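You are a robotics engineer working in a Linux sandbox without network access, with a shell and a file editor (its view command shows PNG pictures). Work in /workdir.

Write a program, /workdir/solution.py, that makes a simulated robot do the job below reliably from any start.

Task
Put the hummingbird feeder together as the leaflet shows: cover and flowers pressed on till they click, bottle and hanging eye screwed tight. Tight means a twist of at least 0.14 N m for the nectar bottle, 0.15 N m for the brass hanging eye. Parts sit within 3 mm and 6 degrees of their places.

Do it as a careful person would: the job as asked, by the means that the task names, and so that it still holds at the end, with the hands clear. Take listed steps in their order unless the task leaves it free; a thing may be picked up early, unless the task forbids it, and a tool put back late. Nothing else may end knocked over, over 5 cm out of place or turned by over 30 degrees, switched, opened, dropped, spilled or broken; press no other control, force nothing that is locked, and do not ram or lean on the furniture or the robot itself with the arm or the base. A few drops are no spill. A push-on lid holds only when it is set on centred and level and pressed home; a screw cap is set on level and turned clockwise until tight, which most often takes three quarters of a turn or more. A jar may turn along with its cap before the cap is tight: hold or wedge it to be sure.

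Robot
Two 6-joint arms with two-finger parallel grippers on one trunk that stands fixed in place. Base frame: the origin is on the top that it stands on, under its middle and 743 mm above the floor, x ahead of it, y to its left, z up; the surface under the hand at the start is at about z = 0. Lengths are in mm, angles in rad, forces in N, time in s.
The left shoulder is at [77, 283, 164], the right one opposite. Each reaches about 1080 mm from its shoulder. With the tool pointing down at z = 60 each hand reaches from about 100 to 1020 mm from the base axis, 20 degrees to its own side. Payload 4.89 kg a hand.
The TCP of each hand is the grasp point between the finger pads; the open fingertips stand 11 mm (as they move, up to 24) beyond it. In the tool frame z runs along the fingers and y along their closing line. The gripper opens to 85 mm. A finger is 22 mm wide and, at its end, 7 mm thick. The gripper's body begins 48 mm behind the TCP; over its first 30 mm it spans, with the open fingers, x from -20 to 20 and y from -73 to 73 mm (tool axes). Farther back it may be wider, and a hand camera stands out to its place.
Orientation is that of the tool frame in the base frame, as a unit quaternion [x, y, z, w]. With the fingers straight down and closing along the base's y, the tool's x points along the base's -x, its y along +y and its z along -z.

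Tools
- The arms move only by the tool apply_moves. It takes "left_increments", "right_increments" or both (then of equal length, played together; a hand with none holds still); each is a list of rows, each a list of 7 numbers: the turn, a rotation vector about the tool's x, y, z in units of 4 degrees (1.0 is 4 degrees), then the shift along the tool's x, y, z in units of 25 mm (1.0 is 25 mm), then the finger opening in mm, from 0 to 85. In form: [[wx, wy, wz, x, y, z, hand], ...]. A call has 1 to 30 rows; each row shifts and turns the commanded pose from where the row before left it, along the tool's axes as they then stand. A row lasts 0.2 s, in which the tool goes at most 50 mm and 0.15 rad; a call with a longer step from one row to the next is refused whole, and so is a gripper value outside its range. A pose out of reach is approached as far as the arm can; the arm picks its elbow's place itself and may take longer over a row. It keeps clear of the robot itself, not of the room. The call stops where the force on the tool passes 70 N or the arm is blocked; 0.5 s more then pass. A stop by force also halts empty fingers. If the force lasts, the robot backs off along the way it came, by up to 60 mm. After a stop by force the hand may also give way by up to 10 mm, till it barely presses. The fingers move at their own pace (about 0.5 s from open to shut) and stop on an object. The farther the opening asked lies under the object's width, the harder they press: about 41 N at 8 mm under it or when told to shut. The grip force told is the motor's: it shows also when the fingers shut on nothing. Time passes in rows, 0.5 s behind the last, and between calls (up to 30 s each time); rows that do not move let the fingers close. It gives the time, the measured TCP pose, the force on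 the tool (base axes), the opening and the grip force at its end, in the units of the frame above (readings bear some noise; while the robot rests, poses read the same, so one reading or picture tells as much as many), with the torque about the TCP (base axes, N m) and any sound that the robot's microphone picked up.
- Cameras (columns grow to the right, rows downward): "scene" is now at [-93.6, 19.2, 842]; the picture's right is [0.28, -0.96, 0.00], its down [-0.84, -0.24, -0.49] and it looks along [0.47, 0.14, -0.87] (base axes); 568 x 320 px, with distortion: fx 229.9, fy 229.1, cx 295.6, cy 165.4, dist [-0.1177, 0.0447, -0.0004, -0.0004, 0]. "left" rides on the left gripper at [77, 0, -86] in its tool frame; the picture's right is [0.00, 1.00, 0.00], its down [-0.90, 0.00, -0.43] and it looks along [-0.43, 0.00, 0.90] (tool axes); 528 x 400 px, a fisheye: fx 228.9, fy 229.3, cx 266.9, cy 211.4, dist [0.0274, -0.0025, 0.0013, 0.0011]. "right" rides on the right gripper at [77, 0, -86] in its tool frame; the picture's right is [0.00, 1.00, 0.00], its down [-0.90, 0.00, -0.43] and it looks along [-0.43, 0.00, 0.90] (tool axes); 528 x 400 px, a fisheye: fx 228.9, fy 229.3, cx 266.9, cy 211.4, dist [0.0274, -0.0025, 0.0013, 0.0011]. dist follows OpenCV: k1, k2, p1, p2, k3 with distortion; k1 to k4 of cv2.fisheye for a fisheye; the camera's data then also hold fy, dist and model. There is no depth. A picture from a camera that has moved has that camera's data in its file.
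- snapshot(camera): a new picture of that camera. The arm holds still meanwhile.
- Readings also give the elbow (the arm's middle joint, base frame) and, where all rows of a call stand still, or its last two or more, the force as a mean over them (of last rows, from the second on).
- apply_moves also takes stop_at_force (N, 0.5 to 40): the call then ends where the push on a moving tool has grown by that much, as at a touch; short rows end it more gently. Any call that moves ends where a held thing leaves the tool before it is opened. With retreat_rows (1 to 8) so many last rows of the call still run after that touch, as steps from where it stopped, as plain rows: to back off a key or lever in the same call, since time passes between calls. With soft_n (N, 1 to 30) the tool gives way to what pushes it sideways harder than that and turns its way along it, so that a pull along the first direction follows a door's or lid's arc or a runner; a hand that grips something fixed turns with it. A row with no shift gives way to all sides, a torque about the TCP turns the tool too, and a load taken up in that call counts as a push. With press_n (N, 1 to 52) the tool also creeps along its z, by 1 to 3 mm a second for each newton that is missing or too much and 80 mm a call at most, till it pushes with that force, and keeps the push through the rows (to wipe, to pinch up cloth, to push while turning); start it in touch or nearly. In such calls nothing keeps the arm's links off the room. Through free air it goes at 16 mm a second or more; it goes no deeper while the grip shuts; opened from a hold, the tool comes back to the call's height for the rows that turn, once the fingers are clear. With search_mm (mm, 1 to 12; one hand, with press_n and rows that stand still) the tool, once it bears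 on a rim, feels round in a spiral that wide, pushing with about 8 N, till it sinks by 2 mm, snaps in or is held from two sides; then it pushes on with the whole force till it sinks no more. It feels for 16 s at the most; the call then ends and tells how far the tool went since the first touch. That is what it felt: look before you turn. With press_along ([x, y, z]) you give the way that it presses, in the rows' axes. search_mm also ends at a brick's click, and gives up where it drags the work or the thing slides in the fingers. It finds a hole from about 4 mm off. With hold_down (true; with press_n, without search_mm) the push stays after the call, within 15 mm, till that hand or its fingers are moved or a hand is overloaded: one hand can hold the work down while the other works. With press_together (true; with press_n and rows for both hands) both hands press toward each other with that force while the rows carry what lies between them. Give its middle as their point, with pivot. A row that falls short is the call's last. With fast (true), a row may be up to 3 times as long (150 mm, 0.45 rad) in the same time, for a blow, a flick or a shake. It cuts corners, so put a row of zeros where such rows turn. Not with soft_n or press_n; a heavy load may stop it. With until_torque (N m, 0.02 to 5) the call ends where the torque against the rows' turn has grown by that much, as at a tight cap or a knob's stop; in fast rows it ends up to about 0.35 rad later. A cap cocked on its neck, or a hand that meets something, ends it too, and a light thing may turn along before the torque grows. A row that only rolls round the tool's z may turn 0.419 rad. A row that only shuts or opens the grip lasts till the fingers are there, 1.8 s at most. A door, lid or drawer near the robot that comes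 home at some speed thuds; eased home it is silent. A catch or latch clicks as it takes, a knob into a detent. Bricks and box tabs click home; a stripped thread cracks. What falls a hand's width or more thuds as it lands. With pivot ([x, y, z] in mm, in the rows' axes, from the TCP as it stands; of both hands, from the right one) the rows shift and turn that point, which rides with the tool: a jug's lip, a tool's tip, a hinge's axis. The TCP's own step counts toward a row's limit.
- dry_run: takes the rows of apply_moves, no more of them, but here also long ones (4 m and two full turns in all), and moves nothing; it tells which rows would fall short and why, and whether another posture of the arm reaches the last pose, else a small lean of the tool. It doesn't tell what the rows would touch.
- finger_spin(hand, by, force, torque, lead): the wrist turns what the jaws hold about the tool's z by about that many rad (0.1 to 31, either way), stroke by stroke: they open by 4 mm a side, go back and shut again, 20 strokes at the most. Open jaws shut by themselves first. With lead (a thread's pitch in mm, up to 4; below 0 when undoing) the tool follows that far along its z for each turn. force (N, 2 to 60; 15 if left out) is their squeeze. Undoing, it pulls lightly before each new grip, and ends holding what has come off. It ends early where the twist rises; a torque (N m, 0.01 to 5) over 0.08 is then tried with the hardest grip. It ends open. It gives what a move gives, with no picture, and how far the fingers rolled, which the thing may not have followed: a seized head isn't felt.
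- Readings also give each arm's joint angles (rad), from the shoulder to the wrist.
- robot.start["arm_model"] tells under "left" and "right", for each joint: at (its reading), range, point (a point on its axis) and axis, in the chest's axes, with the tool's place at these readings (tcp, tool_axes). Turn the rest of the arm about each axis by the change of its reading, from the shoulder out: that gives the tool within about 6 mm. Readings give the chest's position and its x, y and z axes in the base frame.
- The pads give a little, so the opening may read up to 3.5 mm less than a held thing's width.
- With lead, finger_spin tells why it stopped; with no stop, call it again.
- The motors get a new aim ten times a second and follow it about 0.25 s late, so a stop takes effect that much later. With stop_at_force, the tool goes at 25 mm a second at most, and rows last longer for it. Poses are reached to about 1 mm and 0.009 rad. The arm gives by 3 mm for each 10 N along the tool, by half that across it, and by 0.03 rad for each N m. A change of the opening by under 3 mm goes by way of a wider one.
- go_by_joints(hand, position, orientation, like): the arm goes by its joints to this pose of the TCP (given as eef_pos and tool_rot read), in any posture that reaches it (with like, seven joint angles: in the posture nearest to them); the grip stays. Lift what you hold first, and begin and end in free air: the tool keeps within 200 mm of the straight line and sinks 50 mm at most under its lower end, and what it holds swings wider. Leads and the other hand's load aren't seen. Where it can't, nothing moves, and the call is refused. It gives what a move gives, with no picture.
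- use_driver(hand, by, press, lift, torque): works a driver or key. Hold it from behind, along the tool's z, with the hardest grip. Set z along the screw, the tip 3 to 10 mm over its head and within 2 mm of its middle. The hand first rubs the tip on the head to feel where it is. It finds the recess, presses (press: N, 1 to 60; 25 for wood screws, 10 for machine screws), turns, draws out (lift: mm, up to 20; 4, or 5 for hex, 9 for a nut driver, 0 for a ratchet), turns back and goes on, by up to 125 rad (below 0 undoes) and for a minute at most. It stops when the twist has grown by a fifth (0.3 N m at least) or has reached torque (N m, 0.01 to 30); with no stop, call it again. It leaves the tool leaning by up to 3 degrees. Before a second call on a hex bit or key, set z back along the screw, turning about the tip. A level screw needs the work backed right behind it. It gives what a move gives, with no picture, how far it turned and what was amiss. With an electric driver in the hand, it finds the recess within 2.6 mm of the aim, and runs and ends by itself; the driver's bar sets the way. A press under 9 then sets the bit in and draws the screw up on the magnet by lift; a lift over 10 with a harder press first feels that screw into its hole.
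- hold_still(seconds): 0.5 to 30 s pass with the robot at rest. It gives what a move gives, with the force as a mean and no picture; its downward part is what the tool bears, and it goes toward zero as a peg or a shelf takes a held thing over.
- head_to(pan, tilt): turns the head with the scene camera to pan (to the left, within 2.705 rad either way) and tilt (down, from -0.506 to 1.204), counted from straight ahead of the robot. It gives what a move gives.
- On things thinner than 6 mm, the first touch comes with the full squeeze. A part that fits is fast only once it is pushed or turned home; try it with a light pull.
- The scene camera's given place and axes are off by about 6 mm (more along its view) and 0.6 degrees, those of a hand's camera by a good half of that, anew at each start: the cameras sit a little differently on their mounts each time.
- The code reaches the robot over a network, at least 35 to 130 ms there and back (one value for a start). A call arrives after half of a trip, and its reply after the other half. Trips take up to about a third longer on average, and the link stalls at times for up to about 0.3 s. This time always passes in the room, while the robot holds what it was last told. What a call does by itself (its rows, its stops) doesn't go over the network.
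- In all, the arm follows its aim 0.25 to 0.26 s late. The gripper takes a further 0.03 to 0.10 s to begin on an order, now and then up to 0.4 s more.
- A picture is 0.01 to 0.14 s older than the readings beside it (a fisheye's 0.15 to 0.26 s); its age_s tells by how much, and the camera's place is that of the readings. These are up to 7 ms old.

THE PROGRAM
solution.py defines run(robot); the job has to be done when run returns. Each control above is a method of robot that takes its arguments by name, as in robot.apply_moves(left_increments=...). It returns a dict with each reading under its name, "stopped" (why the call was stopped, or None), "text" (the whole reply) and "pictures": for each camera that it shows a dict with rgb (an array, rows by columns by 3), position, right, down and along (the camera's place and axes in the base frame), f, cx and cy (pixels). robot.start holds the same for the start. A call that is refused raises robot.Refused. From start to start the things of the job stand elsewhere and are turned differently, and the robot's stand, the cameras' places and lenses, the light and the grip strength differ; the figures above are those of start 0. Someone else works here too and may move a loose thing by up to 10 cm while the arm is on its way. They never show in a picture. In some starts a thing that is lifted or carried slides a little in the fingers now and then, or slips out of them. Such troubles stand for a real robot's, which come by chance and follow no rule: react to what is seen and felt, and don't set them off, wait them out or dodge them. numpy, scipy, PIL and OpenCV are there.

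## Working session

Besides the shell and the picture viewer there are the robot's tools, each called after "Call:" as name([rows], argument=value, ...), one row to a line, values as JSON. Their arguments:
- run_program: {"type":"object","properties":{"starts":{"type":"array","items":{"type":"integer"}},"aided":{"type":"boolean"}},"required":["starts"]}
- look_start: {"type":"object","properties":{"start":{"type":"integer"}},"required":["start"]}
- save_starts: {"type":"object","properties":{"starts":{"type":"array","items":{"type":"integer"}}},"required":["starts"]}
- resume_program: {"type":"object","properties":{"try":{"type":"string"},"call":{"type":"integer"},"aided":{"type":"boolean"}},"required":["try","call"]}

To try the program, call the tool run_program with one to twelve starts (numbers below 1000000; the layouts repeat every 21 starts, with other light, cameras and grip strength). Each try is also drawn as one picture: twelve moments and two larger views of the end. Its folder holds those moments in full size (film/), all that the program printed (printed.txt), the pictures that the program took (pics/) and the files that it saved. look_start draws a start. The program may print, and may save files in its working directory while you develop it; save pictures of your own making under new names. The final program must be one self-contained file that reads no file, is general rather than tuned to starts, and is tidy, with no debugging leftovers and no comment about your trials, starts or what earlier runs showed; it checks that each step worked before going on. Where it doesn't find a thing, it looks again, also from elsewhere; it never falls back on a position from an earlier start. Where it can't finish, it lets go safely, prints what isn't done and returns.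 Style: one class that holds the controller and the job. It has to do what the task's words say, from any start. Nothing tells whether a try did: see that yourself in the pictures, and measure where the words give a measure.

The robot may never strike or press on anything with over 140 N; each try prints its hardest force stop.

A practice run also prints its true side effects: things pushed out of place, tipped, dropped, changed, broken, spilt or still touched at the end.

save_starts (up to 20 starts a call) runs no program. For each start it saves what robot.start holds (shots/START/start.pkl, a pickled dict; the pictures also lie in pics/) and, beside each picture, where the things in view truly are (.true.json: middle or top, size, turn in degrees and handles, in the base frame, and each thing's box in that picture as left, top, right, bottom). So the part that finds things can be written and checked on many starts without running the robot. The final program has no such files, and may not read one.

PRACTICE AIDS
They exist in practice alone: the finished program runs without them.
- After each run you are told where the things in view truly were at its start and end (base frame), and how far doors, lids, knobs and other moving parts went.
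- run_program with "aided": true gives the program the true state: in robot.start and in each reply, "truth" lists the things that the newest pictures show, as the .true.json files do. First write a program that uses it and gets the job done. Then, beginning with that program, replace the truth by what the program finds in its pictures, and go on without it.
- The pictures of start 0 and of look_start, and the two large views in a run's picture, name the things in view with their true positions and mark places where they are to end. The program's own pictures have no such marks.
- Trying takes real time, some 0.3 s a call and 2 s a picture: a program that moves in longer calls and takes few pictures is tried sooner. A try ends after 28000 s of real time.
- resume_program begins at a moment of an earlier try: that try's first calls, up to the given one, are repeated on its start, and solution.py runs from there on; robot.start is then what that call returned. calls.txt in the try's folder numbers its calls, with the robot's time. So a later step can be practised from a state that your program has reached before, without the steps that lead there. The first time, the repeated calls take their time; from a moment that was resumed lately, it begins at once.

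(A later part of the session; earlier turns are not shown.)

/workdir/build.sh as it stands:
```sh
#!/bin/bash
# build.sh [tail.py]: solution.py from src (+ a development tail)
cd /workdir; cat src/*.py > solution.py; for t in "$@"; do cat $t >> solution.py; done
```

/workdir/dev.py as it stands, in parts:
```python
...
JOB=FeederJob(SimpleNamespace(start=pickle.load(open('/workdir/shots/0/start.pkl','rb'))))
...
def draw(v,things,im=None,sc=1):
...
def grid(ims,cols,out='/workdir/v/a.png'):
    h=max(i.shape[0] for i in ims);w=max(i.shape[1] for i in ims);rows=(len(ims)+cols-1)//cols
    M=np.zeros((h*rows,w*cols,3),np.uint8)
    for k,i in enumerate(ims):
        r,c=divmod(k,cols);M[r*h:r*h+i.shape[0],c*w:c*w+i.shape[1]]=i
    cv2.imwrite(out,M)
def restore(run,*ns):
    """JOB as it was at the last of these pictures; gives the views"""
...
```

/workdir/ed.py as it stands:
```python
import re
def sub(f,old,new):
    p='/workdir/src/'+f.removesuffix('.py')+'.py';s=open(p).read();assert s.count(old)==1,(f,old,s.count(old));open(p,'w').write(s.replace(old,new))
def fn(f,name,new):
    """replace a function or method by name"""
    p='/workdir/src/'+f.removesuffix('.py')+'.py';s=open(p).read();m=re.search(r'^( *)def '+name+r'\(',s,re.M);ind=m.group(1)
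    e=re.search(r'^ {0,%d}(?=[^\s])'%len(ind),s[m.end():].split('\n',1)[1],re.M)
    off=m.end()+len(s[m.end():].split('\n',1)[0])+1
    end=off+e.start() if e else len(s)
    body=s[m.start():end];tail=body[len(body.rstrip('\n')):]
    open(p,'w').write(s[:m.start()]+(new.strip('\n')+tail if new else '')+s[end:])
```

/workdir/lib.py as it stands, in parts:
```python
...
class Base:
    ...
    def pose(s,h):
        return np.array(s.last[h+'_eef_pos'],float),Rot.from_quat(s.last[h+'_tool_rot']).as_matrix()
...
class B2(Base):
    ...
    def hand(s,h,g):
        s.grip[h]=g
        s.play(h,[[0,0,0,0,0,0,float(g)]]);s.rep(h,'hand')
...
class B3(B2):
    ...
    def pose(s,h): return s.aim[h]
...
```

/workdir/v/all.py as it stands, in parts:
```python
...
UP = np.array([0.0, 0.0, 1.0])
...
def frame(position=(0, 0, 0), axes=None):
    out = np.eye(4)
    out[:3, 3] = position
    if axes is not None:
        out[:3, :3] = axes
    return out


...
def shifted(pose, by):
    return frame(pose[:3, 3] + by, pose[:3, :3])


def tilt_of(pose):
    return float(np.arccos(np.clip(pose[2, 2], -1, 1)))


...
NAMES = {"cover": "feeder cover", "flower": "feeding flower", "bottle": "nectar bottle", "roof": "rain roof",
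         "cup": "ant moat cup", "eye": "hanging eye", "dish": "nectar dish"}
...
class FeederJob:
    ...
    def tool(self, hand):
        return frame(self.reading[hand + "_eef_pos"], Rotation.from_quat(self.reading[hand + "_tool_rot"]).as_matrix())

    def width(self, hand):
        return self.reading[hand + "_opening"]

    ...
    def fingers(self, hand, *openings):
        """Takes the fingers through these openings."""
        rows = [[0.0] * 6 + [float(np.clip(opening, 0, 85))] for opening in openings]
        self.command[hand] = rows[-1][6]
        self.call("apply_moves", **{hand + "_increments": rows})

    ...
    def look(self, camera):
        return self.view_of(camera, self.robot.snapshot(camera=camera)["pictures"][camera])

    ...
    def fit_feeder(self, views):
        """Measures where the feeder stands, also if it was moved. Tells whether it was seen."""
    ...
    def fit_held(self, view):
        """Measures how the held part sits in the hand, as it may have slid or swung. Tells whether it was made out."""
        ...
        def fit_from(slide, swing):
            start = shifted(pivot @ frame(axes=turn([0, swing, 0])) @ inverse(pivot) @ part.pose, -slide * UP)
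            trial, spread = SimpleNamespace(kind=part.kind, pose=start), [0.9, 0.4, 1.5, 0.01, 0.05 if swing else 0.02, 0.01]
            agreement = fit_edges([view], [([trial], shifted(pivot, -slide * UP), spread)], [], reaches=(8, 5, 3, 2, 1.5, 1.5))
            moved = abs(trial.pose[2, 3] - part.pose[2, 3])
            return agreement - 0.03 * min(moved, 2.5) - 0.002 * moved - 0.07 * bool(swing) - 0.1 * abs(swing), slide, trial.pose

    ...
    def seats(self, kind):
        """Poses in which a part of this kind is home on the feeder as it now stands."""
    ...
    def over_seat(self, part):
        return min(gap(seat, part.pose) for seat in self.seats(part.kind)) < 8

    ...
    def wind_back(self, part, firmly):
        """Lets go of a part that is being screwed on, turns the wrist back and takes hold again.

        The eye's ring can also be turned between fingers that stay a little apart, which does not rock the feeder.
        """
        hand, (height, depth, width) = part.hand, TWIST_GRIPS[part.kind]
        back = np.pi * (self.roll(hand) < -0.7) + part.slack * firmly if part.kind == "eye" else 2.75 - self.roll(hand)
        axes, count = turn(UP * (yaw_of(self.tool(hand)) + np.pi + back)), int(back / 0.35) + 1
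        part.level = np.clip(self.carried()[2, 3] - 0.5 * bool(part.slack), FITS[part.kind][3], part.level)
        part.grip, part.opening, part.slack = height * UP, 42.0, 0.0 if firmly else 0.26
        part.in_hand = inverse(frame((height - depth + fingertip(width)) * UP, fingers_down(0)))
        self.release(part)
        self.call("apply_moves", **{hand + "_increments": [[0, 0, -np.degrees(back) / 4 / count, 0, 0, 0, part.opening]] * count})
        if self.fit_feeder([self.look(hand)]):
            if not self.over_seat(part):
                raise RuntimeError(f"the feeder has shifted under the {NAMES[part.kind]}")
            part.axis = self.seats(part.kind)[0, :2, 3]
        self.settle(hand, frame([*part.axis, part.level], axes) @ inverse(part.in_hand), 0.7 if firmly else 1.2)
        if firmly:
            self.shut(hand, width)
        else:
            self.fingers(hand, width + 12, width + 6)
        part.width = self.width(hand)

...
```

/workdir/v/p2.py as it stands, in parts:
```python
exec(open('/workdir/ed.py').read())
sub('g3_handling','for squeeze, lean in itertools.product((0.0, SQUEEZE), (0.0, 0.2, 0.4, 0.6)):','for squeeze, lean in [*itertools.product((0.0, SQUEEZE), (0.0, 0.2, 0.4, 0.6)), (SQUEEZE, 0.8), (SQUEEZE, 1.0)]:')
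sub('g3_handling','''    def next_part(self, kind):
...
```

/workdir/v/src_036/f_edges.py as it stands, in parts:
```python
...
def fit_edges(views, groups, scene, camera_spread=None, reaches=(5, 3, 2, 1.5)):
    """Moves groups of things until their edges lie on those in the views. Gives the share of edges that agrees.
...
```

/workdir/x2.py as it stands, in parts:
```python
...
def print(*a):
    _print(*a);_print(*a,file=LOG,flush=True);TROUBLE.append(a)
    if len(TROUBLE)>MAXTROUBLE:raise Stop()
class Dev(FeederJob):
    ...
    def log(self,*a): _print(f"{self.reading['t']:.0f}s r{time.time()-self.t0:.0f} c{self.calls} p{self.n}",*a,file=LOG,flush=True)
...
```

```bash
cd /workdir && for d in runs/037*; do echo $d $(sed -n '/FEEL eye/,$p' $d/log.txt | grep " feeder " | sed -E 's/.*feeder (.)\w+ .*moved([0-9.]+) err\(([^)]*)\) (t[0-9]+) dyaw(\S+).*/\1\2\/\4\/\5/'); done; grep -c "feeder False" runs/037*/log.txt; for s in 60 70; do sed -n '/FEEL eye/,$p' runs/037_start$s/log.txt | cut -c1-150 | tail -n +19 | sed -E 's/ r[0-9]+ c[0-9]+//'; done
```

```text
runs/037_start43 T5.3/t0/20 T0.6/t0/20 T0.7/t0/20 T0.0/t0/22 T0.5/t0/22 T0.9/t0/23 T0.2/t0/23 F0.0/t10/38 T15.5/t0/-0 The feeder is put together.
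runs/037_start44 T1.1/t0/-1 T0.2/t0/-1 T0.6/t0/-0 T0.2/t0/-0 T0.4/t0/-0 T0.7/t0/-1 T0.3/t0/-1 T1.9/t0/2 T0.8/t0/-1 T0.9/t0/0 The feeder is put together.
runs/037_start52 T0.7/t0/1 T0.7/t0/1 T0.4/t0/1 T0.3/t0/1 T1.0/t0/1 T1.5/t0/1 T3.1/t0/6 T0.8/t0/7 T0.2/t0/1 T0.5/t0/0 The feeder is put together.
runs/037_start55 T2.1/t0/4 T0.8/t0/4 T0.6/t0/4 T0.8/t0/4 T0.5/t0/4 T0.5/t0/3 T1.2/t0/4 T6.5/t0/11 T1.5/t0/-0 T1.2/t0/-0 The feeder is put together.
runs/037_start56 T4.8/t0/15 T0.2/t0/15 T1.0/t0/15 T0.6/t0/14 T0.6/t0/15 T0.4/t0/16 T0.1/t0/16 T3.1/t0/0 T0.8/t0/0 T2.9/t0/-0 The feeder is put together.
runs/037_start60 T0.3/t0/1 T0.6/t0/0 T0.1/t0/-0 T0.5/t0/1 T0.7/t0/0 T0.5/t0/1 T0.6/t0/1 T0.1/t0/1 T0.7/t0/0 T0.6/t0/0 T1.4/t0/1 T0.5/t0/1 The feeder is put together.
runs/037_start61 T0.4/t0/1 T0.6/t0/1 T0.4/t0/1 T0.4/t0/1 T0.3/t0/1 T0.1/t0/1 T0.3/t0/1 T0.5/t0/1 T0.5/t0/1 T0.4/t0/1 The feeder is put together.
runs/037_start67 T0.8/t0/2 T0.3/t0/2 T0.6/t0/1 T0.7/t0/0 T1.1/t0/1 T0.4/t0/1 T0.2/t0/1 T1.7/t0/3 T0.6/t0/-0 The feeder is put together.
runs/037_start70 T1.0/t0/-0 T0.4/t0/-0 T0.3/t0/-1 T0.1/t0/-0 T0.1/t0/-0 T0.5/t0/0 T1.0/t0/-0 T1.5/t0/0 T1.0/t0/1 T0.6/t0/1 T1.9/t0/1 T0.9/t0/-1 T1.1/t0/-0 T1.2/t0/1 T1.3/t0/-1 The feeder is put together.
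runs/037_start72 T1.2/t0/1 T0.1/t0/1 T0.5/t0/1 T0.3/t0/1 T0.6/t0/2 T0.3/t0/2 T0.6/t0/2 T0.7/t0/2 T0.7/t0/1 T0.8/t0/0 The feeder is put together.
runs/037_start43/log.txt:1
runs/037_start44/log.txt:0
runs/037_start52/log.txt:0
runs/037_start55/log.txt:0
runs/037_start56/log.txt:0
runs/037_start60/log.txt:0
runs/037_start61/log.txt:0
runs/037_start67/log.txt:0
runs/037_start70/log.txt:0
runs/037_start72/log.txt:0
666s p59   wb w12.3 roll0.39 (237.7 28.3 221.0) (2.3 -0.5 0.7) T0.05
672s p59   tw 3.14 roll-2.75 T0.03 (237.7 27.0 221.5) (1.9 0.0 0.2) 
676s p60  feeder True (238.5 26.9) moved0.5 err(0.5 -0.1 -0.6) t0 dyaw1 rod(237.6 27.1)
678s p60   wb w11.9 roll0.39 (237.6 26.5 221.0) (2.1 -1.3 1.5) T0.01
683s p60   tw 3.14 roll-2.75 T0.01 (237.1 27.3 221.3) (1.3 0.4 -0.5) 
687s p61  feeder True (238.0 26.6) moved0.6 err(-0.0 -0.4 -0.6) t0 dyaw1 rod(237.0 26.7)
689s p61   wb w12.3 roll0.39 (237.4 27.4 221.1) (1.5 -0.4 0.2) T0.04
692s p61   tw 3.14 roll-0.82 T0.02 (236.5 26.5 221.3) (0.1 -0.3 0.7) stop
696s p62  feeder True (237.9 26.6) moved0.1 err(0.9 -0.4 -0.6) t0 dyaw1 rod(237.0 26.8)
699s p62   wb w6.0 roll2.58 (236.6 26.8 220.8) (0.3 -1.4 0.7) T0.06
700s p62   tw 0.06 roll2.52 T0.10 (236.6 26.8 220.8) (-1.0 -1.4 4.5) 
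701s p62   tw 0.06 roll2.47 T0.08 (236.6 26.9 220.8) (0.0 -0.4 2.7) 
702s p62   tw 0.06 roll2.40 T0.08 (237.8 27.4 220.9) (-0.3 2.2 6.1) 
703s p62   tw 0.06 roll2.35 T0.16 (237.7 26.5 220.8) (2.9 0.2 5.1) 
704s p62 HEARD ['pop']
704s p62   tw 0.06 roll2.28 T0.04 (236.4 26.5 220.6) (-0.9 0.2 5.6) 
713s p63  feeder True (237.3 26.1) moved0.7 err(0.3 0.1 -0.6) t0 dyaw0 rod(236.5 26.3)
713s p63 INSPECT eye True -0.8 err(-0.5 0.4 -1.0) t0 dyaw-7 [('dish', 4.0), ('cover', 2.0)]
Trying again: the hanging eye is not home yet
716s p64  feeder True (236.7 26.4) moved0.6 err(-0.3 0.4 -0.6) t0 dyaw0 rod(235.9 26.8)
733s p64 HEARD ['snap']
736s p64 NOTE poke right 4 False
744s p65  feeder True (237.8 25.5) moved1.4 err(-0.2 -0.5 -0.6) t0 dyaw1 rod(236.8 25.9)
752s p65 GRIP eye right w5.8 lean0 roll2.2 (0.4 0.0 13.5)
753s p65   tw 4.93 roll2.16 T-0.10 (236.9 25.6 218.7) (0.2 -0.7 0.6) stop
754s p65   tw 0.06 roll2.11 T0.16 (236.9 25.6 218.7) (-0.5 -1.1 5.2) 
755s p65   tw 0.06 roll2.05 T0.22 (236.9 25.7 218.7) (0.3 -0.7 5.3) 
756s p65   tw 0.06 roll1.99 T0.27 (237.0 25.8 218.7) (-0.5 -0.5 5.2) 
765s p66  feeder True (238.2 25.6) moved0.5 err(0.2 -0.4 -0.6) t0 dyaw1 rod(237.2 26.0)
765s p66 INSPECT eye True -0.8 err(-0.7 0.1 -1.0) t0 dyaw-2 [('dish', 3.0), ('cover', 1.0)]
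The feeder is put together.
902s p78   wb w12.9 roll0.39 (301.1 135.4 219.9) (0.9 1.2 0.4) T0.03
907s p78   tw 3.14 roll-2.75 T0.00 (301.5 135.2 220.8) (0.7 1.8 0.5) 
911s p79  feeder True (301.3 134.3) moved0.5 err(-0.7 -1.7 -0.6) t0 dyaw0 rod(301.3 135.1)
913s p79   wb w12.4 roll0.40 (301.5 135.8 220.2) (0.3 1.2 0.6) T0.02
918s p79   tw 3.15 roll-2.75 T0.06 (301.5 134.5 220.8) (-0.7 1.3 0.6) 
922s p80  feeder True (302.2 134.7) moved1.0 err(0.2 -1.3 -0.6) t0 dyaw-0 rod(302.1 135.5)
924s p80   wb w11.7 roll0.40 (302.3 135.2 220.2) (0.4 2.0 0.0) T0.03
927s p80   tw 3.15 roll-0.86 T0.00 (301.9 135.2 220.4) (0.6 0.3 -0.6) stop
932s p81  feeder True (301.4 133.5) moved1.5 err(-0.6 -1.5 -0.6) t0 dyaw0 rod(301.3 134.2)
935s p81   wb w6.0 roll2.54 (301.4 134.7 220.0) (3.0 1.1 0.6) T0.00
936s p81   tw 0.06 roll2.49 T0.04 (301.1 133.5 219.7) (1.9 -0.7 4.8) 
937s p81   tw 0.06 roll2.43 T0.09 (300.3 134.2 219.7) (-2.5 -1.1 3.8) 
938s p81 HEARD ['pop']
938s p81   tw 0.06 roll2.37 T0.10 (302.0 134.8 219.7) (-1.4 0.5 3.2) 
947s p82  feeder True (302.2 134.1) moved1.0 err(0.2 -0.9 -0.6) t0 dyaw1 rod(302.2 134.3)
947s p82 INSPECT eye True -0.1 err(0.1 -0.2 -0.2) t0 dyaw-6 [('dish', -124.0), ('cover', -36.0)]
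Trying again: the hanging eye is not home yet
954s p83  feeder True (301.6 134.1) moved0.6 err(-0.4 -0.9 -0.6) t0 dyaw1 rod(302.2 134.3)
969s p83 HEARD ['snap']
972s p83 NOTE poke right 4 False
982s p84  feeder True (300.3 132.8) moved1.9 err(0.3 -2.2 -0.6) t0 dyaw1 rod(300.7 132.8)
990s p84 GRIP eye left w6.0 lean0 roll-0.9 (0.7 0.0 13.1)
991s p84   tw 1.90 roll-0.88 T-0.08 (299.6 133.3 219.4) (-0.8 -0.5 0.0) stop
992s p84   tw 0.06 roll-0.92 T0.16 (299.7 133.2 219.4) (-0.4 0.1 4.8) 
993s p84   tw 0.06 roll-0.98 T0.19 (299.7 133.2 219.4) (-0.6 0.4 2.6) 
994s p84 HEARD ['pop']
994s p84   tw 0.06 roll-1.05 T0.06 (300.2 134.0 219.3) (1.1 -0.7 2.8) 
1002s p85  feeder True (300.6 133.5) moved0.9 err(0.6 -1.5 -0.6) t0 dyaw-1 rod(300.8 133.4)
1002s p85 INSPECT eye True -1.1 err(1.1 -1.5 -1.2) t0 dyaw-5 [('dish', -126.0), ('cover', -39.0)]
Trying again: the hanging eye is not home yet
1009s p86  feeder True (299.7 134.1) moved1.1 err(-0.3 -0.9 -0.6) t0 dyaw-0 rod(300.2 134.2)
1024s p86 HEARD ['snap']
1027s p86 NOTE poke right 4 False
1037s p87  feeder True (299.5 133.0) moved1.2 err(0.5 -2.0 -0.6) t0 dyaw1 rod(299.7 132.8)
1045s p87 GRIP eye left w6.0 lean0 roll-1.1 (0.1 0.0 13.6)
1046s p87   tw 1.64 roll-1.15 T-0.09 (300.0 133.0 218.4) (0.0 -0.3 -0.7) stop
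1047s p87   tw 0.06 roll-1.21 T0.15 (300.3 132.9 218.4) (-0.2 0.6 5.2) 
1048s p87   tw 0.06 roll-1.27 T0.17 (299.6 133.6 218.3) (-1.4 0.7 6.0) 
1049s p87   tw 0.06 roll-1.33 T0.17 (299.8 132.6 218.2) (1.5 -0.4 2.7) 
1050s p87   tw 0.06 roll-1.39 T0.18 (299.9 132.7 218.2) (-0.2 -0.3 3.7) 
1051s p87   tw 0.06 roll-1.45 T0.21 (299.8 132.7 218.1) (-0.5 -0.5 3.6) 
1052s p87   tw 0.06 roll-1.51 T0.21 (299.8 132.9 218.1) (-0.3 0.3 2.7) 
1053s p87   tw 0.06 roll-1.57 T0.24 (300.0 132.9 218.1) (-0.2 -0.2 3.4) 
1061s p88  feeder True (300.8 133.2) moved1.3 err(-0.2 -1.8 -0.6) t0 dyaw-1 rod(300.7 132.8)
1061s p88 INSPECT eye True -0.6 err(-0.1 -2.0 -0.7) t0 dyaw-20 [('dish', -143.0), ('cover', -57.0)]
The feeder is put together.
```

```bash
cd /workdir && cat src/f_edges.py && cat > t36.py <<'EOF'
exec(open('/workdir/dev.py').read())
ims=[]
for run,n in (('runs/037_start61',58),('runs/037_start61',59),('runs/037_start43',73),('runs/037_start43',74)):
    V=restore(run,n)
    if JOB.held:
        JOB.held.pose=JOB.tool(JOB.held.hand)@JOB.held.in_hand
        t=SimpleNamespace(kind='eye',pose=JOB.held.pose)
        print(fit_edges(V,[([t],frame(t.pose[:3,3]),[0.9, 0.4, 1.5, 0.01, 0.02, 0.01])],[],reaches=(8, 5, 3, 2, 1.5, 1.5)))
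    ims.append(draw(V[0],[(t.kind,t.pose) for t in JOB.things if t.kind in('eye','cup','roof','dish')],sc=2)[150:750,200:900])
grid(ims,2)
EOF
python3 t36.py
```

```text
# ---------------------------------------------------------------- measuring things by their edges

def nearest_edges(view, pixels, normals, reach):
    """For each pixel, how far along its normal the likeliest edge lies, and how clear that edge is (0 to 1)."""
    offsets = np.arange(-reach - 1.5, reach + 1.6, 0.5)
    tones = sample(view["tones"], pixels[:, None] + offsets[:, None] * normals[:, None])
    change, offsets = np.linalg.norm(tones[:, 4:] - tones[:, :-4], axis=-1), offsets[2:-2]
    before, here, after = change[:, :-2], change[:, 1:-1], change[:, 2:]
    merit = np.sqrt(here) * ((here >= before) & (here > after)) * np.exp(-(offsets[1:-1] / reach) ** 2)
    pick = np.arange(len(pixels)), merit.argmax(1)
    fraction = 0.25 * (after - before)[pick] / np.maximum((2 * here - before - after)[pick], 1e-6)
    return offsets[1:-1][pick[1]] + np.clip(fraction, -0.3, 0.3), np.clip(here[pick] / 0.12, 0, 1) ** 2 * (merit[pick] > 0)


def pixel_rates(view, points, normals, pivot):
    """How fast points move along their normals in the picture, for each shift along and turn about the pivot's axes."""
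    axes = pivot[:3, :3].T
    moves = np.concatenate([np.broadcast_to(axes, (len(points), 3, 3)), np.cross(axes, (points - pivot[:3, 3])[:, None])], 1)
    return ((project(view, points[:, None] + 1e-4 * moves) - project(view, points)[:, None]) * normals[:, None]).sum(-1) * 1e4


def fit_edges(views, groups, scene, camera_spread=None, reaches=(5, 3, 2, 1.5)):
    """Moves groups of things until their edges lie on those in the views. Gives the share of edges that agrees.

    A group is (things, pivot, spread): it moves as one, by shifts along and turns about the pivot's axes that are
    about as large as the six spreads. With camera_spread the views' one camera is corrected too.
    """
    spread = np.concatenate([group[2] for group in groups] + [camera_spread or np.zeros(6)]) + 1e-6
    moved, sights, agreement = np.zeros(len(spread)), [], 0.0
    for view, (number, (members, pivot, _)) in itertools.product(views, enumerate(groups)):
        for thing in members:
            points, tangents = edges_of(thing.kind, apply(inverse(thing.pose), view["pose"][:3, 3]))
            shows = in_sight(view, apply(thing.pose, points), [thing] + [other for other in scene if other is not thing])
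            if shows.sum() > 4:
                sights.append((view, number, pivot, thing, points[shows], tangents[shows]))
    for reach in reaches if sights else ():
        rates, misses, weights = [], [], []
        for view, number, pivot, thing, local, tangents in sights:
            points = apply(thing.pose, local)
            pixels = project(view, points)
            normals = unit(project(view, apply(thing.pose, local + 0.1 * tangents)) - pixels)[:, ::-1] * [1, -1]
            rate = np.zeros((len(points), len(spread)))
            rate[:, 6 * number:6 * number + 6] = pixel_rates(view, points, normals, pivot)
            rate[:, -6:] = -pixel_rates(view, points, normals, view["pose"])
            for series, value in zip((rates, misses, weights), (rate, *nearest_edges(view, pixels, normals, reach))):
                series.append(value)
        rates, misses, weights = np.vstack(rates) * spread, np.concatenate(misses), np.concatenate(weights)
        step = np.zeros(len(spread))
        for scale in np.array([0.7, 0.4, 0.3, 0.3]) * reach:
            trusted = rates.T * weights / (1 + ((misses - rates @ step) / scale) ** 2) ** 2
            step = np.linalg.solve(trusted @ rates + np.eye(len(spread)), trusted @ misses - moved)
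        moved += step
        agreement = np.mean((weights > 0.1) & (abs(misses - rates @ step) < 0.8))
        steps = (step * spread).reshape(-1, 6)
        for (members, pivot, _), motion in zip(groups, steps):
            for thing in members:
                thing.pose = pivot @ nudge(motion) @ inverse(pivot) @ thing.pose
        for view in views:
            view["pose"] = view["pose"] @ nudge(steps[-1])
    return agreement


def spin_into_place(views, things):
    """Turns things about the first one's axis until their spokes, holes and flowers lie on edges in the views."""
    centre, curves = frame(things[0].pose[:3, 3]), []
    for thing in things:
        shape = SHAPES[thing.kind]
        marks = [(points + side * radius * np.cross(tangents, UP), tangents)
                 for points, tangents, radius in shape.get("tubes", [])[1:] for side in (-1, 1)]
        marks += [circle(13.3, 20.5, 20), circle(2.4, 15.5, 12)] if thing.kind == "flower" else shape.get("lines", [])
        curves += [apply(inverse(centre) @ thing.pose, [points, points + 0.1 * tangents]) for points, tangents in marks]
    spins = np.arange(-120, 120) * np.pi / 120
    points, ahead = np.einsum("sij,cpj->cspi", turn(spins[:, None] * UP), np.concatenate(curves, 1)) + centre[:3, 3]
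    clarity = np.zeros(len(spins))
    for view in views:
        pixels = project(view, points)
        normals = 1.2 * unit(project(view, ahead) - pixels)[..., ::-1] * [1, -1]
        change = np.linalg.norm(sample(view["tones"], pixels + normals) - sample(view["tones"], pixels - normals), axis=-1)
        clarity += (np.minimum(change, 0.2) * sample(view["free"], pixels + normals) * sample(view["free"], pixels - normals)).sum(1)
    best = spins[np.argmax(clarity)]
    best = max(wrap(best + YAWS[::6]), key=lambda spin: np.interp(spin, spins, clarity) * (1 - 0.1 * abs(spin)))
    for thing in things:
        thing.pose = centre @ frame(axes=turn(UP * best)) @ inverse(centre) @ thing.pose
0.6493506493506493
0.6153846153846154
0.36633663366336633
0.06930693069306931
```

View /workdir/v/a.png

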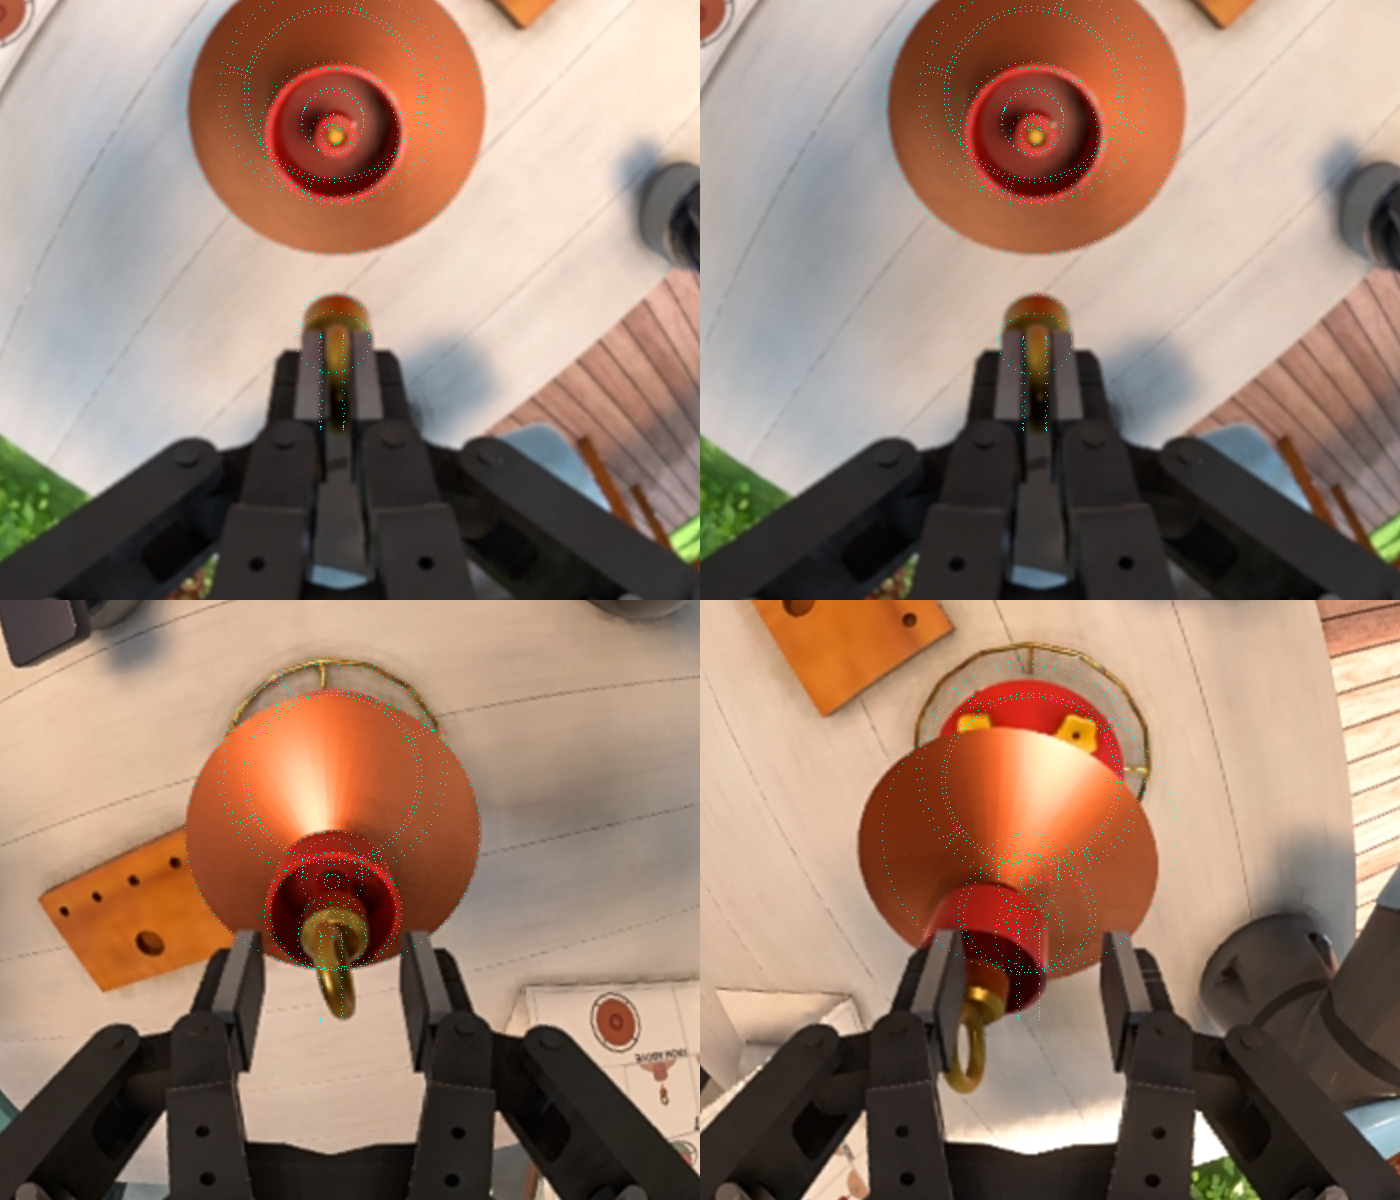

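```bash
cd /workdir && grep -n -B8 -A6 "has turned" runs/037_start61/log.txt | cut -c1-170; cat > t37.py <<'EOF'
exec(open('/workdir/dev.py').read())
V=restore('runs/037_start61',58)
p=JOB.held;print(p.in_hand,np.pi-tilt_of(p.in_hand))
print(JOB.fit_held(V[0]),np.pi-tilt_of(p.in_hand))
EOF
python3 t37.py
```

```text
119-577s r845 c261 p54   low f2.5 (314.1 168.4 195.8)  (0.4 -0.8 1.0)
120-580s r850 c262 p54   low f2.5 (314.2 168.5 190.4) stop (0.5 -0.4 0.8)
121-586s r859 c266 p55  feeder True (315.6 167.7) moved1.4 err(0.6 -0.3 -0.6) t0 dyaw0 rod(314.5 168.2)
122-586s r859 c266 p55 INSPECT cup True -0.3 err(0.6 -0.5 0.2) t0 [('dish', -109.0), ('cover', 71.0)]
123-595s r867 c269 p56  rec eye 1 True (443.8 445.5 -0.0) tilt0 moved1.8 err(-0.2 0.5 -0.7) t0 dyaw3
124-599s r874 c271 p57  rec eye 2 True (443.8 445.5 -0.0) tilt0 moved0.1 err(-0.2 0.5 -0.7) t0 dyaw3
125-608s r882 c276 p57 GRIP eye left w6.2 lean0 roll-0.9 (0.1 0.0 13.0)
126-616s r898 c279 p58  held eye shift (-0.2 0.7 -0.5) deg (-0.2 -0.1 0.1) err(-0.1 -0.9 0.7) t0 dyaw-0
127:Trying again: the hanging eye has turned in the fingers
128-619s r904 c281 p59  held eye shift (-0.1 0.4 -0.1) deg (-0.1 -0.0 0.0) err(-0.5 -1.1 0.8) t0 dyaw-0
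129-636s r927 c288 p59   low f2.5 (505.9 56.1 0.6) stop (-0.2 -0.2 0.4)
130-641s r931 c290 p59 PUT eye (505.9 56.1 0.6) tilt0
131-650s r941 c293 p60  rec eye 1 True (507.5 56.6 -0.0) tilt0 moved1.8 err(0.5 -0.4 -0.7) t0 dyaw5
132-656s r948 c296 p61  rec eye 2 True (506.9 56.2 0.0) tilt0 moved0.8 err(-0.1 -0.8 -0.7) t0 dyaw4
133-665s r956 c300 p61 GRIP eye right w5.9 lean0 roll-1.6 (0.4 0.0 12.7)
[[ 1.    0.   -0.    0.17]
 [ 0.   -1.   -0.   -0.  ]
 [-0.    0.   -1.   42.5 ]
 [ 0.    0.    0.    1.  ]] 0.0009167654069921483
False 0.0034029683432881264
```

```bash
cd /workdir && cat > t37.py <<'EOF'
exec(open('/workdir/dev.py').read())
import re as _re
_fe=fit_edges
def fit_edges(*a,**k):
    r=_fe(*a,**k);A.append(r);return r
for d in sorted(glob.glob('runs/037*')+glob.glob('runs/036*')):
    out=[]
    for l in open(d+'/log.txt'):
        m=_re.match(r'.* p(\d+)  held (\w+)',l)
        if m and m.group(2) in sys.argv[1:]:
            V=restore(d,int(m.group(1)));A=[];p=JOB.held
            try:r=JOB.fit_held(V[0])
            except RuntimeError:continue
            out.append(f'{p.kind[:2]}{p.hand[0]} {r} {max(A[:10]):.2f}/{max(A):.2f}')
    print(d[5:],out)
EOF
OMP_NUM_THREADS=1 python3 t37.py eye; sed -n 1,60p src/c_camera.py
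```

```text
036_start43 []
036_start44 ['eyl True 0.54/0.56']
036_start49 ['eyl True 0.62/0.62']
036_start52 ['eyr True 0.81/0.81']
036_start53 ['eyr True 0.75/0.75']
036_start55 ['eyl True 0.75/0.75']
036_start58 ['eyr True 0.79/0.79']
036_start60 ['eyr True 0.57/0.58']
037_start43 ['eyl True 0.60/0.60']
037_start44 ['eyl True 0.52/0.52']
037_start52 ['eyr True 0.80/0.80']
037_start55 ['eyl True 0.70/0.70']
037_start56 ['eyr True 0.68/0.70', 'eyr True 0.63/0.63']
037_start60 ['eyr True 0.63/0.65']
037_start61 ['eyl False 0.30/0.30', 'eyl True 0.58/0.58', 'eyr True 0.77/0.77']
037_start67 ['eyr True 0.73/0.74']
037_start70 ['eyl True 0.69/0.69']
037_start72 ['eyr True 0.82/0.84']


# ---------------------------------------------------------------- cameras

def nudge(step):
    """The frame of a small shift and turn."""
    return frame(step[:3], turn(step[3:]))


def project(view, points, pose=None):
    """Pixels of points given in the base frame, for the view's own camera pose or another."""
    local = apply(inverse(view["pose"] if pose is None else pose), points)
    k, radius = view["dist"], np.hypot(local[..., 0], local[..., 1]) + 1e-9
    angle = np.arctan2(radius, local[..., 2])
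    if view["hand"]:
        scaled = angle * (1 + k[0] * angle ** 2 + k[1] * angle ** 4 + k[2] * angle ** 6 + k[3] * angle ** 8)
    else:
        flat = np.tan(np.minimum(angle, 1.1))
        scaled = flat * (1 + k[0] * flat ** 2 + k[1] * flat ** 4)
    return local[..., :2] * (scaled / radius)[..., None] * view["focal"] + view["centre"]


def rays(view, pixels):
    """Directions in the base frame along which these pixels look."""
    offset = (np.asarray(pixels, float) - view["centre"]) / view["focal"]
    radius = np.linalg.norm(offset, axis=-1) + 1e-9
    angles = np.linspace(0, 1.7 if view["hand"] else 1.1, 400)
    fan = project(view, np.stack([np.sin(angles), 0 * angles, np.cos(angles)], -1), np.eye(4))
    angle = np.interp(radius, (fan[:, 0] - view["centre"][0]) / view["focal"][0], angles)
    return np.concatenate([offset * (np.sin(angle) / radius)[..., None], np.cos(angle)[..., None]], -1) @ view["pose"][:3, :3].T


def at_height(view, pixels, height):
    direction = rays(view, pixels)
    return view["pose"][:3, 3] + direction * ((height - view["pose"][2, 3]) / np.minimum(direction[..., 2:], -1e-3))


def sample(image, pixels):
    grid = np.asarray(pixels, np.float32).reshape(-1, pixels.shape[-2], 2)
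    return cv2.remap(image, grid, None, cv2.INTER_LINEAR).reshape(pixels.shape[:-1] + image.shape[2:])


def behind_fingers(view, points):
    """Which points the gripper hides from its own camera."""
    hidden = np.zeros(points.shape[:-1], bool)
    if not view["hand"]:
        return hidden
    half, tip = view["opening"] / 2, fingertip(view["opening"])
    boxes = [([-11.5, half + 0.5, tip - 40], [11.5, half + 9, tip + 1]), ([-14, half, tip - 62], [14, half + 14, tip - 33]),
             ([-20, half - 2, -75], [20, half + 28, tip - 55]), ([-20, 0, -110], [20, 60, -54])]
    start = apply(inverse(view["tool"]), view["pose"][:3, 3])
    span = apply(inverse(view["tool"]), points) - start + 1e-9
    for (low, high), side in itertools.product(boxes, ([1, 1, 1], [1, -1, 1])):
        a, b = (np.multiply(low, side) - start) / span, (np.multiply(high, side) - start) / span
        enter, leave = np.minimum(a, b).max(-1), np.maximum(a, b).min(-1)
        hidden |= (enter < leave) & (enter < 1) & (leave > 0)
    return hidden


def make_view(picture, correction, robot, hand=None, tool=None, opening=None):
```

```bash
cd /workdir && python3 - <<'EOF'
exec(open('/workdir/ed.py').read())
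sub('g3_handling','''            agreement = fit_edges([view], [([trial], shifted(pivot, -slide * UP), spread)], [], reaches=(8, 5, 3, 2, 1.5, 1.5))
''','''            agreement = fit_edges([dict(view)], [([trial], shifted(pivot, -slide * UP), spread)], [], [0.8, 0, 0, 0, 0, 0],
                                  (8, 5, 3, 2, 1.5, 1.5))
''')
EOF
OMP_NUM_THREADS=1 python3 t37.py eye
```

```text
036_start43 []
036_start44 ['eyl True 0.72/0.72']
036_start49 ['eyl True 0.65/0.65']
036_start52 ['eyr True 0.80/0.80']
036_start53 ['eyr True 0.73/0.73']
036_start55 ['eyl True 0.69/0.69']
036_start58 ['eyr True 0.78/0.78']
036_start60 ['eyr True 0.60/0.62']
037_start43 ['eyl True 0.64/0.64']
037_start44 ['eyl True 0.74/0.74']
037_start52 ['eyr True 0.80/0.80']
037_start55 ['eyl True 0.67/0.68']
037_start56 ['eyr True 0.65/0.65', 'eyr True 0.73/0.73']
037_start60 ['eyr True 0.62/0.63']
037_start61 ['eyl True 0.69/0.69', 'eyl True 0.62/0.65', 'eyr True 0.83/0.83']
037_start67 ['eyr True 0.74/0.74']
037_start70 ['eyl True 0.68/0.68']
037_start72 ['eyr True 0.86/0.86']
```

```bash
cd /workdir && python3 - <<'EOF'
exec(open('/workdir/ed.py').read())
sub('g4_job','height * UP, 42.0, 0.0 if firmly','height * UP, 76.0, 0.0 if firmly')
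sub('g4_job','''        if self.fit_feeder([self.look(hand)]):
            if not self.over_seat(part):
                raise RuntimeError(f"the feeder has shifted under the {NAMES[part.kind]}")
            part.axis = self.seats(part.kind)[0, :2, 3]
''','''        if not (any(self.fit_feeder([self.look(hand)]) for _ in range(2)) and self.over_seat(part)):
            raise RuntimeError(f"the feeder has shifted under the {NAMES[part.kind]}")
        part.axis = self.seats(part.kind)[0, :2, 3]
''')
EOF
sed -n '/GRIP eye/,$p' runs/037_start56/log.txt | tail -n +8 | cut -c1-150 | sed -E 's/ r[0-9]+ c[0-9]+//' | tail -32
```

```text
656s p58   wb w12.0 roll0.38 (250.5 124.5 220.4) (0.1 -0.4 -0.9) T-0.04
661s p58   tw 3.13 roll-2.75 T0.03 (249.9 124.5 220.2) (1.4 0.3 0.4) 
665s p59  feeder True (250.6 124.3) moved0.2 err(0.6 0.3 -0.6) t0 dyaw15 rod(250.3 124.4)
667s p59   wb w12.4 roll0.39 (249.8 124.3 220.1) (1.1 0.0 -0.6) T0.02
672s p59   tw 3.14 roll-2.75 T-0.01 (250.5 124.6 220.3) (0.9 0.1 0.1) 
677s p60  feeder True (249.8 124.8) moved1.0 err(-0.2 0.8 -0.6) t0 dyaw15 rod(249.5 124.9)
678s p60   wb w12.3 roll0.39 (250.4 124.5 219.8) (0.1 0.9 0.1) T0.03
684s p60   tw 3.14 roll-2.75 T-0.01 (249.9 124.7 219.9) (-0.3 -0.3 -0.1) 
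688s p61  feeder True (249.6 124.2) moved0.6 err(-0.4 0.2 -0.6) t0 dyaw14 rod(249.5 124.3)
690s p61   wb w12.3 roll0.39 (249.6 124.4 220.2) (1.4 -0.7 0.2) T0.02
695s p61   tw 3.14 roll-2.75 T0.02 (249.4 124.6 219.7) (2.0 -0.7 0.3) 
699s p62  feeder True (249.2 123.8) moved0.6 err(-0.8 0.8 -0.6) t0 dyaw15 rod(249.1 124.0)
701s p62   wb w11.8 roll0.39 (249.4 124.1 219.7) (1.8 -0.5 0.4) T0.01
707s p62   tw 3.14 roll-2.75 T0.05 (249.1 124.4 220.3) (0.6 -0.4 -0.1) 
711s p63  feeder True (248.9 123.5) moved0.4 err(-0.1 0.5 -0.6) t0 dyaw16 rod(248.9 123.7)
712s p63   wb w11.9 roll0.39 (249.0 124.4 219.6) (-0.2 -1.1 0.1) T0.04
718s p63   tw 3.14 roll-2.76 T0.02 (248.8 123.7 220.0) (0.6 -0.4 0.2) 
722s p64  feeder True (249.0 123.6) moved0.1 err(-0.0 0.6 -0.6) t0 dyaw16 rod(249.0 123.7)
725s p64   wb w12.7 roll0.39 (249.6 123.3 218.8) (-2.0 -0.1 0.5) T-0.01
Trying again: the hanging eye turned in the fingers
735s p65  feeder True (246.0 124.2) moved3.1 err(-0.0 0.2 -0.6) t0 dyaw0 rod(245.8 124.5)
735s p65 INSPECT eye True -0.3 err(1.0 0.3 -0.5) t0 dyaw-19 [('dish', 8.0), ('cover', -82.0)]
740s p66  feeder True (246.5 123.5) moved0.8 err(0.5 -0.5 -0.6) t0 dyaw0 rod(246.4 123.9)
754s p66 GRIP eye right w7.8 lean0 roll-1.5 (-0.0 0.0 13.1)
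755s p66   tw 1.26 roll-1.56 T0.14 (246.7 124.2 219.0) (-0.3 -0.2 -0.3) stop
756s p66   tw 0.06 roll-1.62 T0.18 (246.7 124.5 218.5) (-0.6 -1.2 5.8) 
757s p66   tw 0.06 roll-1.68 T0.15 (246.8 124.2 218.3) (-0.6 -1.0 4.9) 
758s p66   tw 0.06 roll-1.74 T0.12 (246.7 124.7 217.9) (-0.3 -0.4 3.7) 
760s p66   tw 0.06 roll-1.80 T0.29 (246.5 124.6 217.9) (-1.0 -0.4 2.8) 
767s p67  feeder True (245.7 126.3) moved2.9 err(0.7 0.3 -0.6) t0 dyaw-0 rod(245.6 126.7)
767s p67 INSPECT eye True -0.2 err(0.7 0.7 -0.3) t0 dyaw-17 [('dish', -8.0), ('cover', -98.0)]
The feeder is put together.
```

```bash
cd /workdir && python3 - <<'EOF'
exec(open('/workdir/ed.py').read())
sub('g4_job','''            self.fingers(hand, width + 12, width + 6)
        part.width = self.width(hand)''','''            self.fingers(hand, width + 12, width + 6)
        part.width = self.width(hand) if firmly else width''')
EOF
ls runs/037_start43 | grep -v pkl; tail -3 runs/037_start43/printed.txt | cut -c1-300; du -sh runs; df -h /workdir | tail -1
cat > sm2.sh <<'EOF'
#!/bin/bash
# sm2.sh NNN: only what is unusual
./sm.sh $1 | python3 -c "
import sys,re
for l in sys.stdin:
    l=l.rstrip()
    if re.match(r'\d+s p\d+ (SURVEY \[\]|CAL)',l) or re.match(r'  \d+s p\d+ feeder True .*moved\d\.',l) or 'put together' in l:continue
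    m=re.match(r'\d+s p\d+ (flower|cover|roof|cup) .* lows(\d+) +-> True (\S+)',l)
    if m and int(m.group(2))<7 and abs(float(m.group(3)))<2 and 'pop' not in l:continue
    l=re.sub(r' held\(([^)]*)\)\(([^)]*)\) err\(([^)]*)\)',lambda m:m.group(0) if max(abs(float(x)) for g in m.groups() for x in g.split())>2.5 else '',l)
    print(re.sub(r'/[-\d.]+','',l)[:260] if l[0]!='=' else l[17:])
"
EOF
chmod +x sm2.sh; ./build.sh x2.py; rm -f log.txt
```

```text
calls.txt
film
film.png
log.txt
pics
printed.txt
solution.py
Trying again: the fingers did not shut on the feeding flower
The feeder is put together.
3.0G	runs
/dev/vda        252G  6.0G   76G   8% /
```

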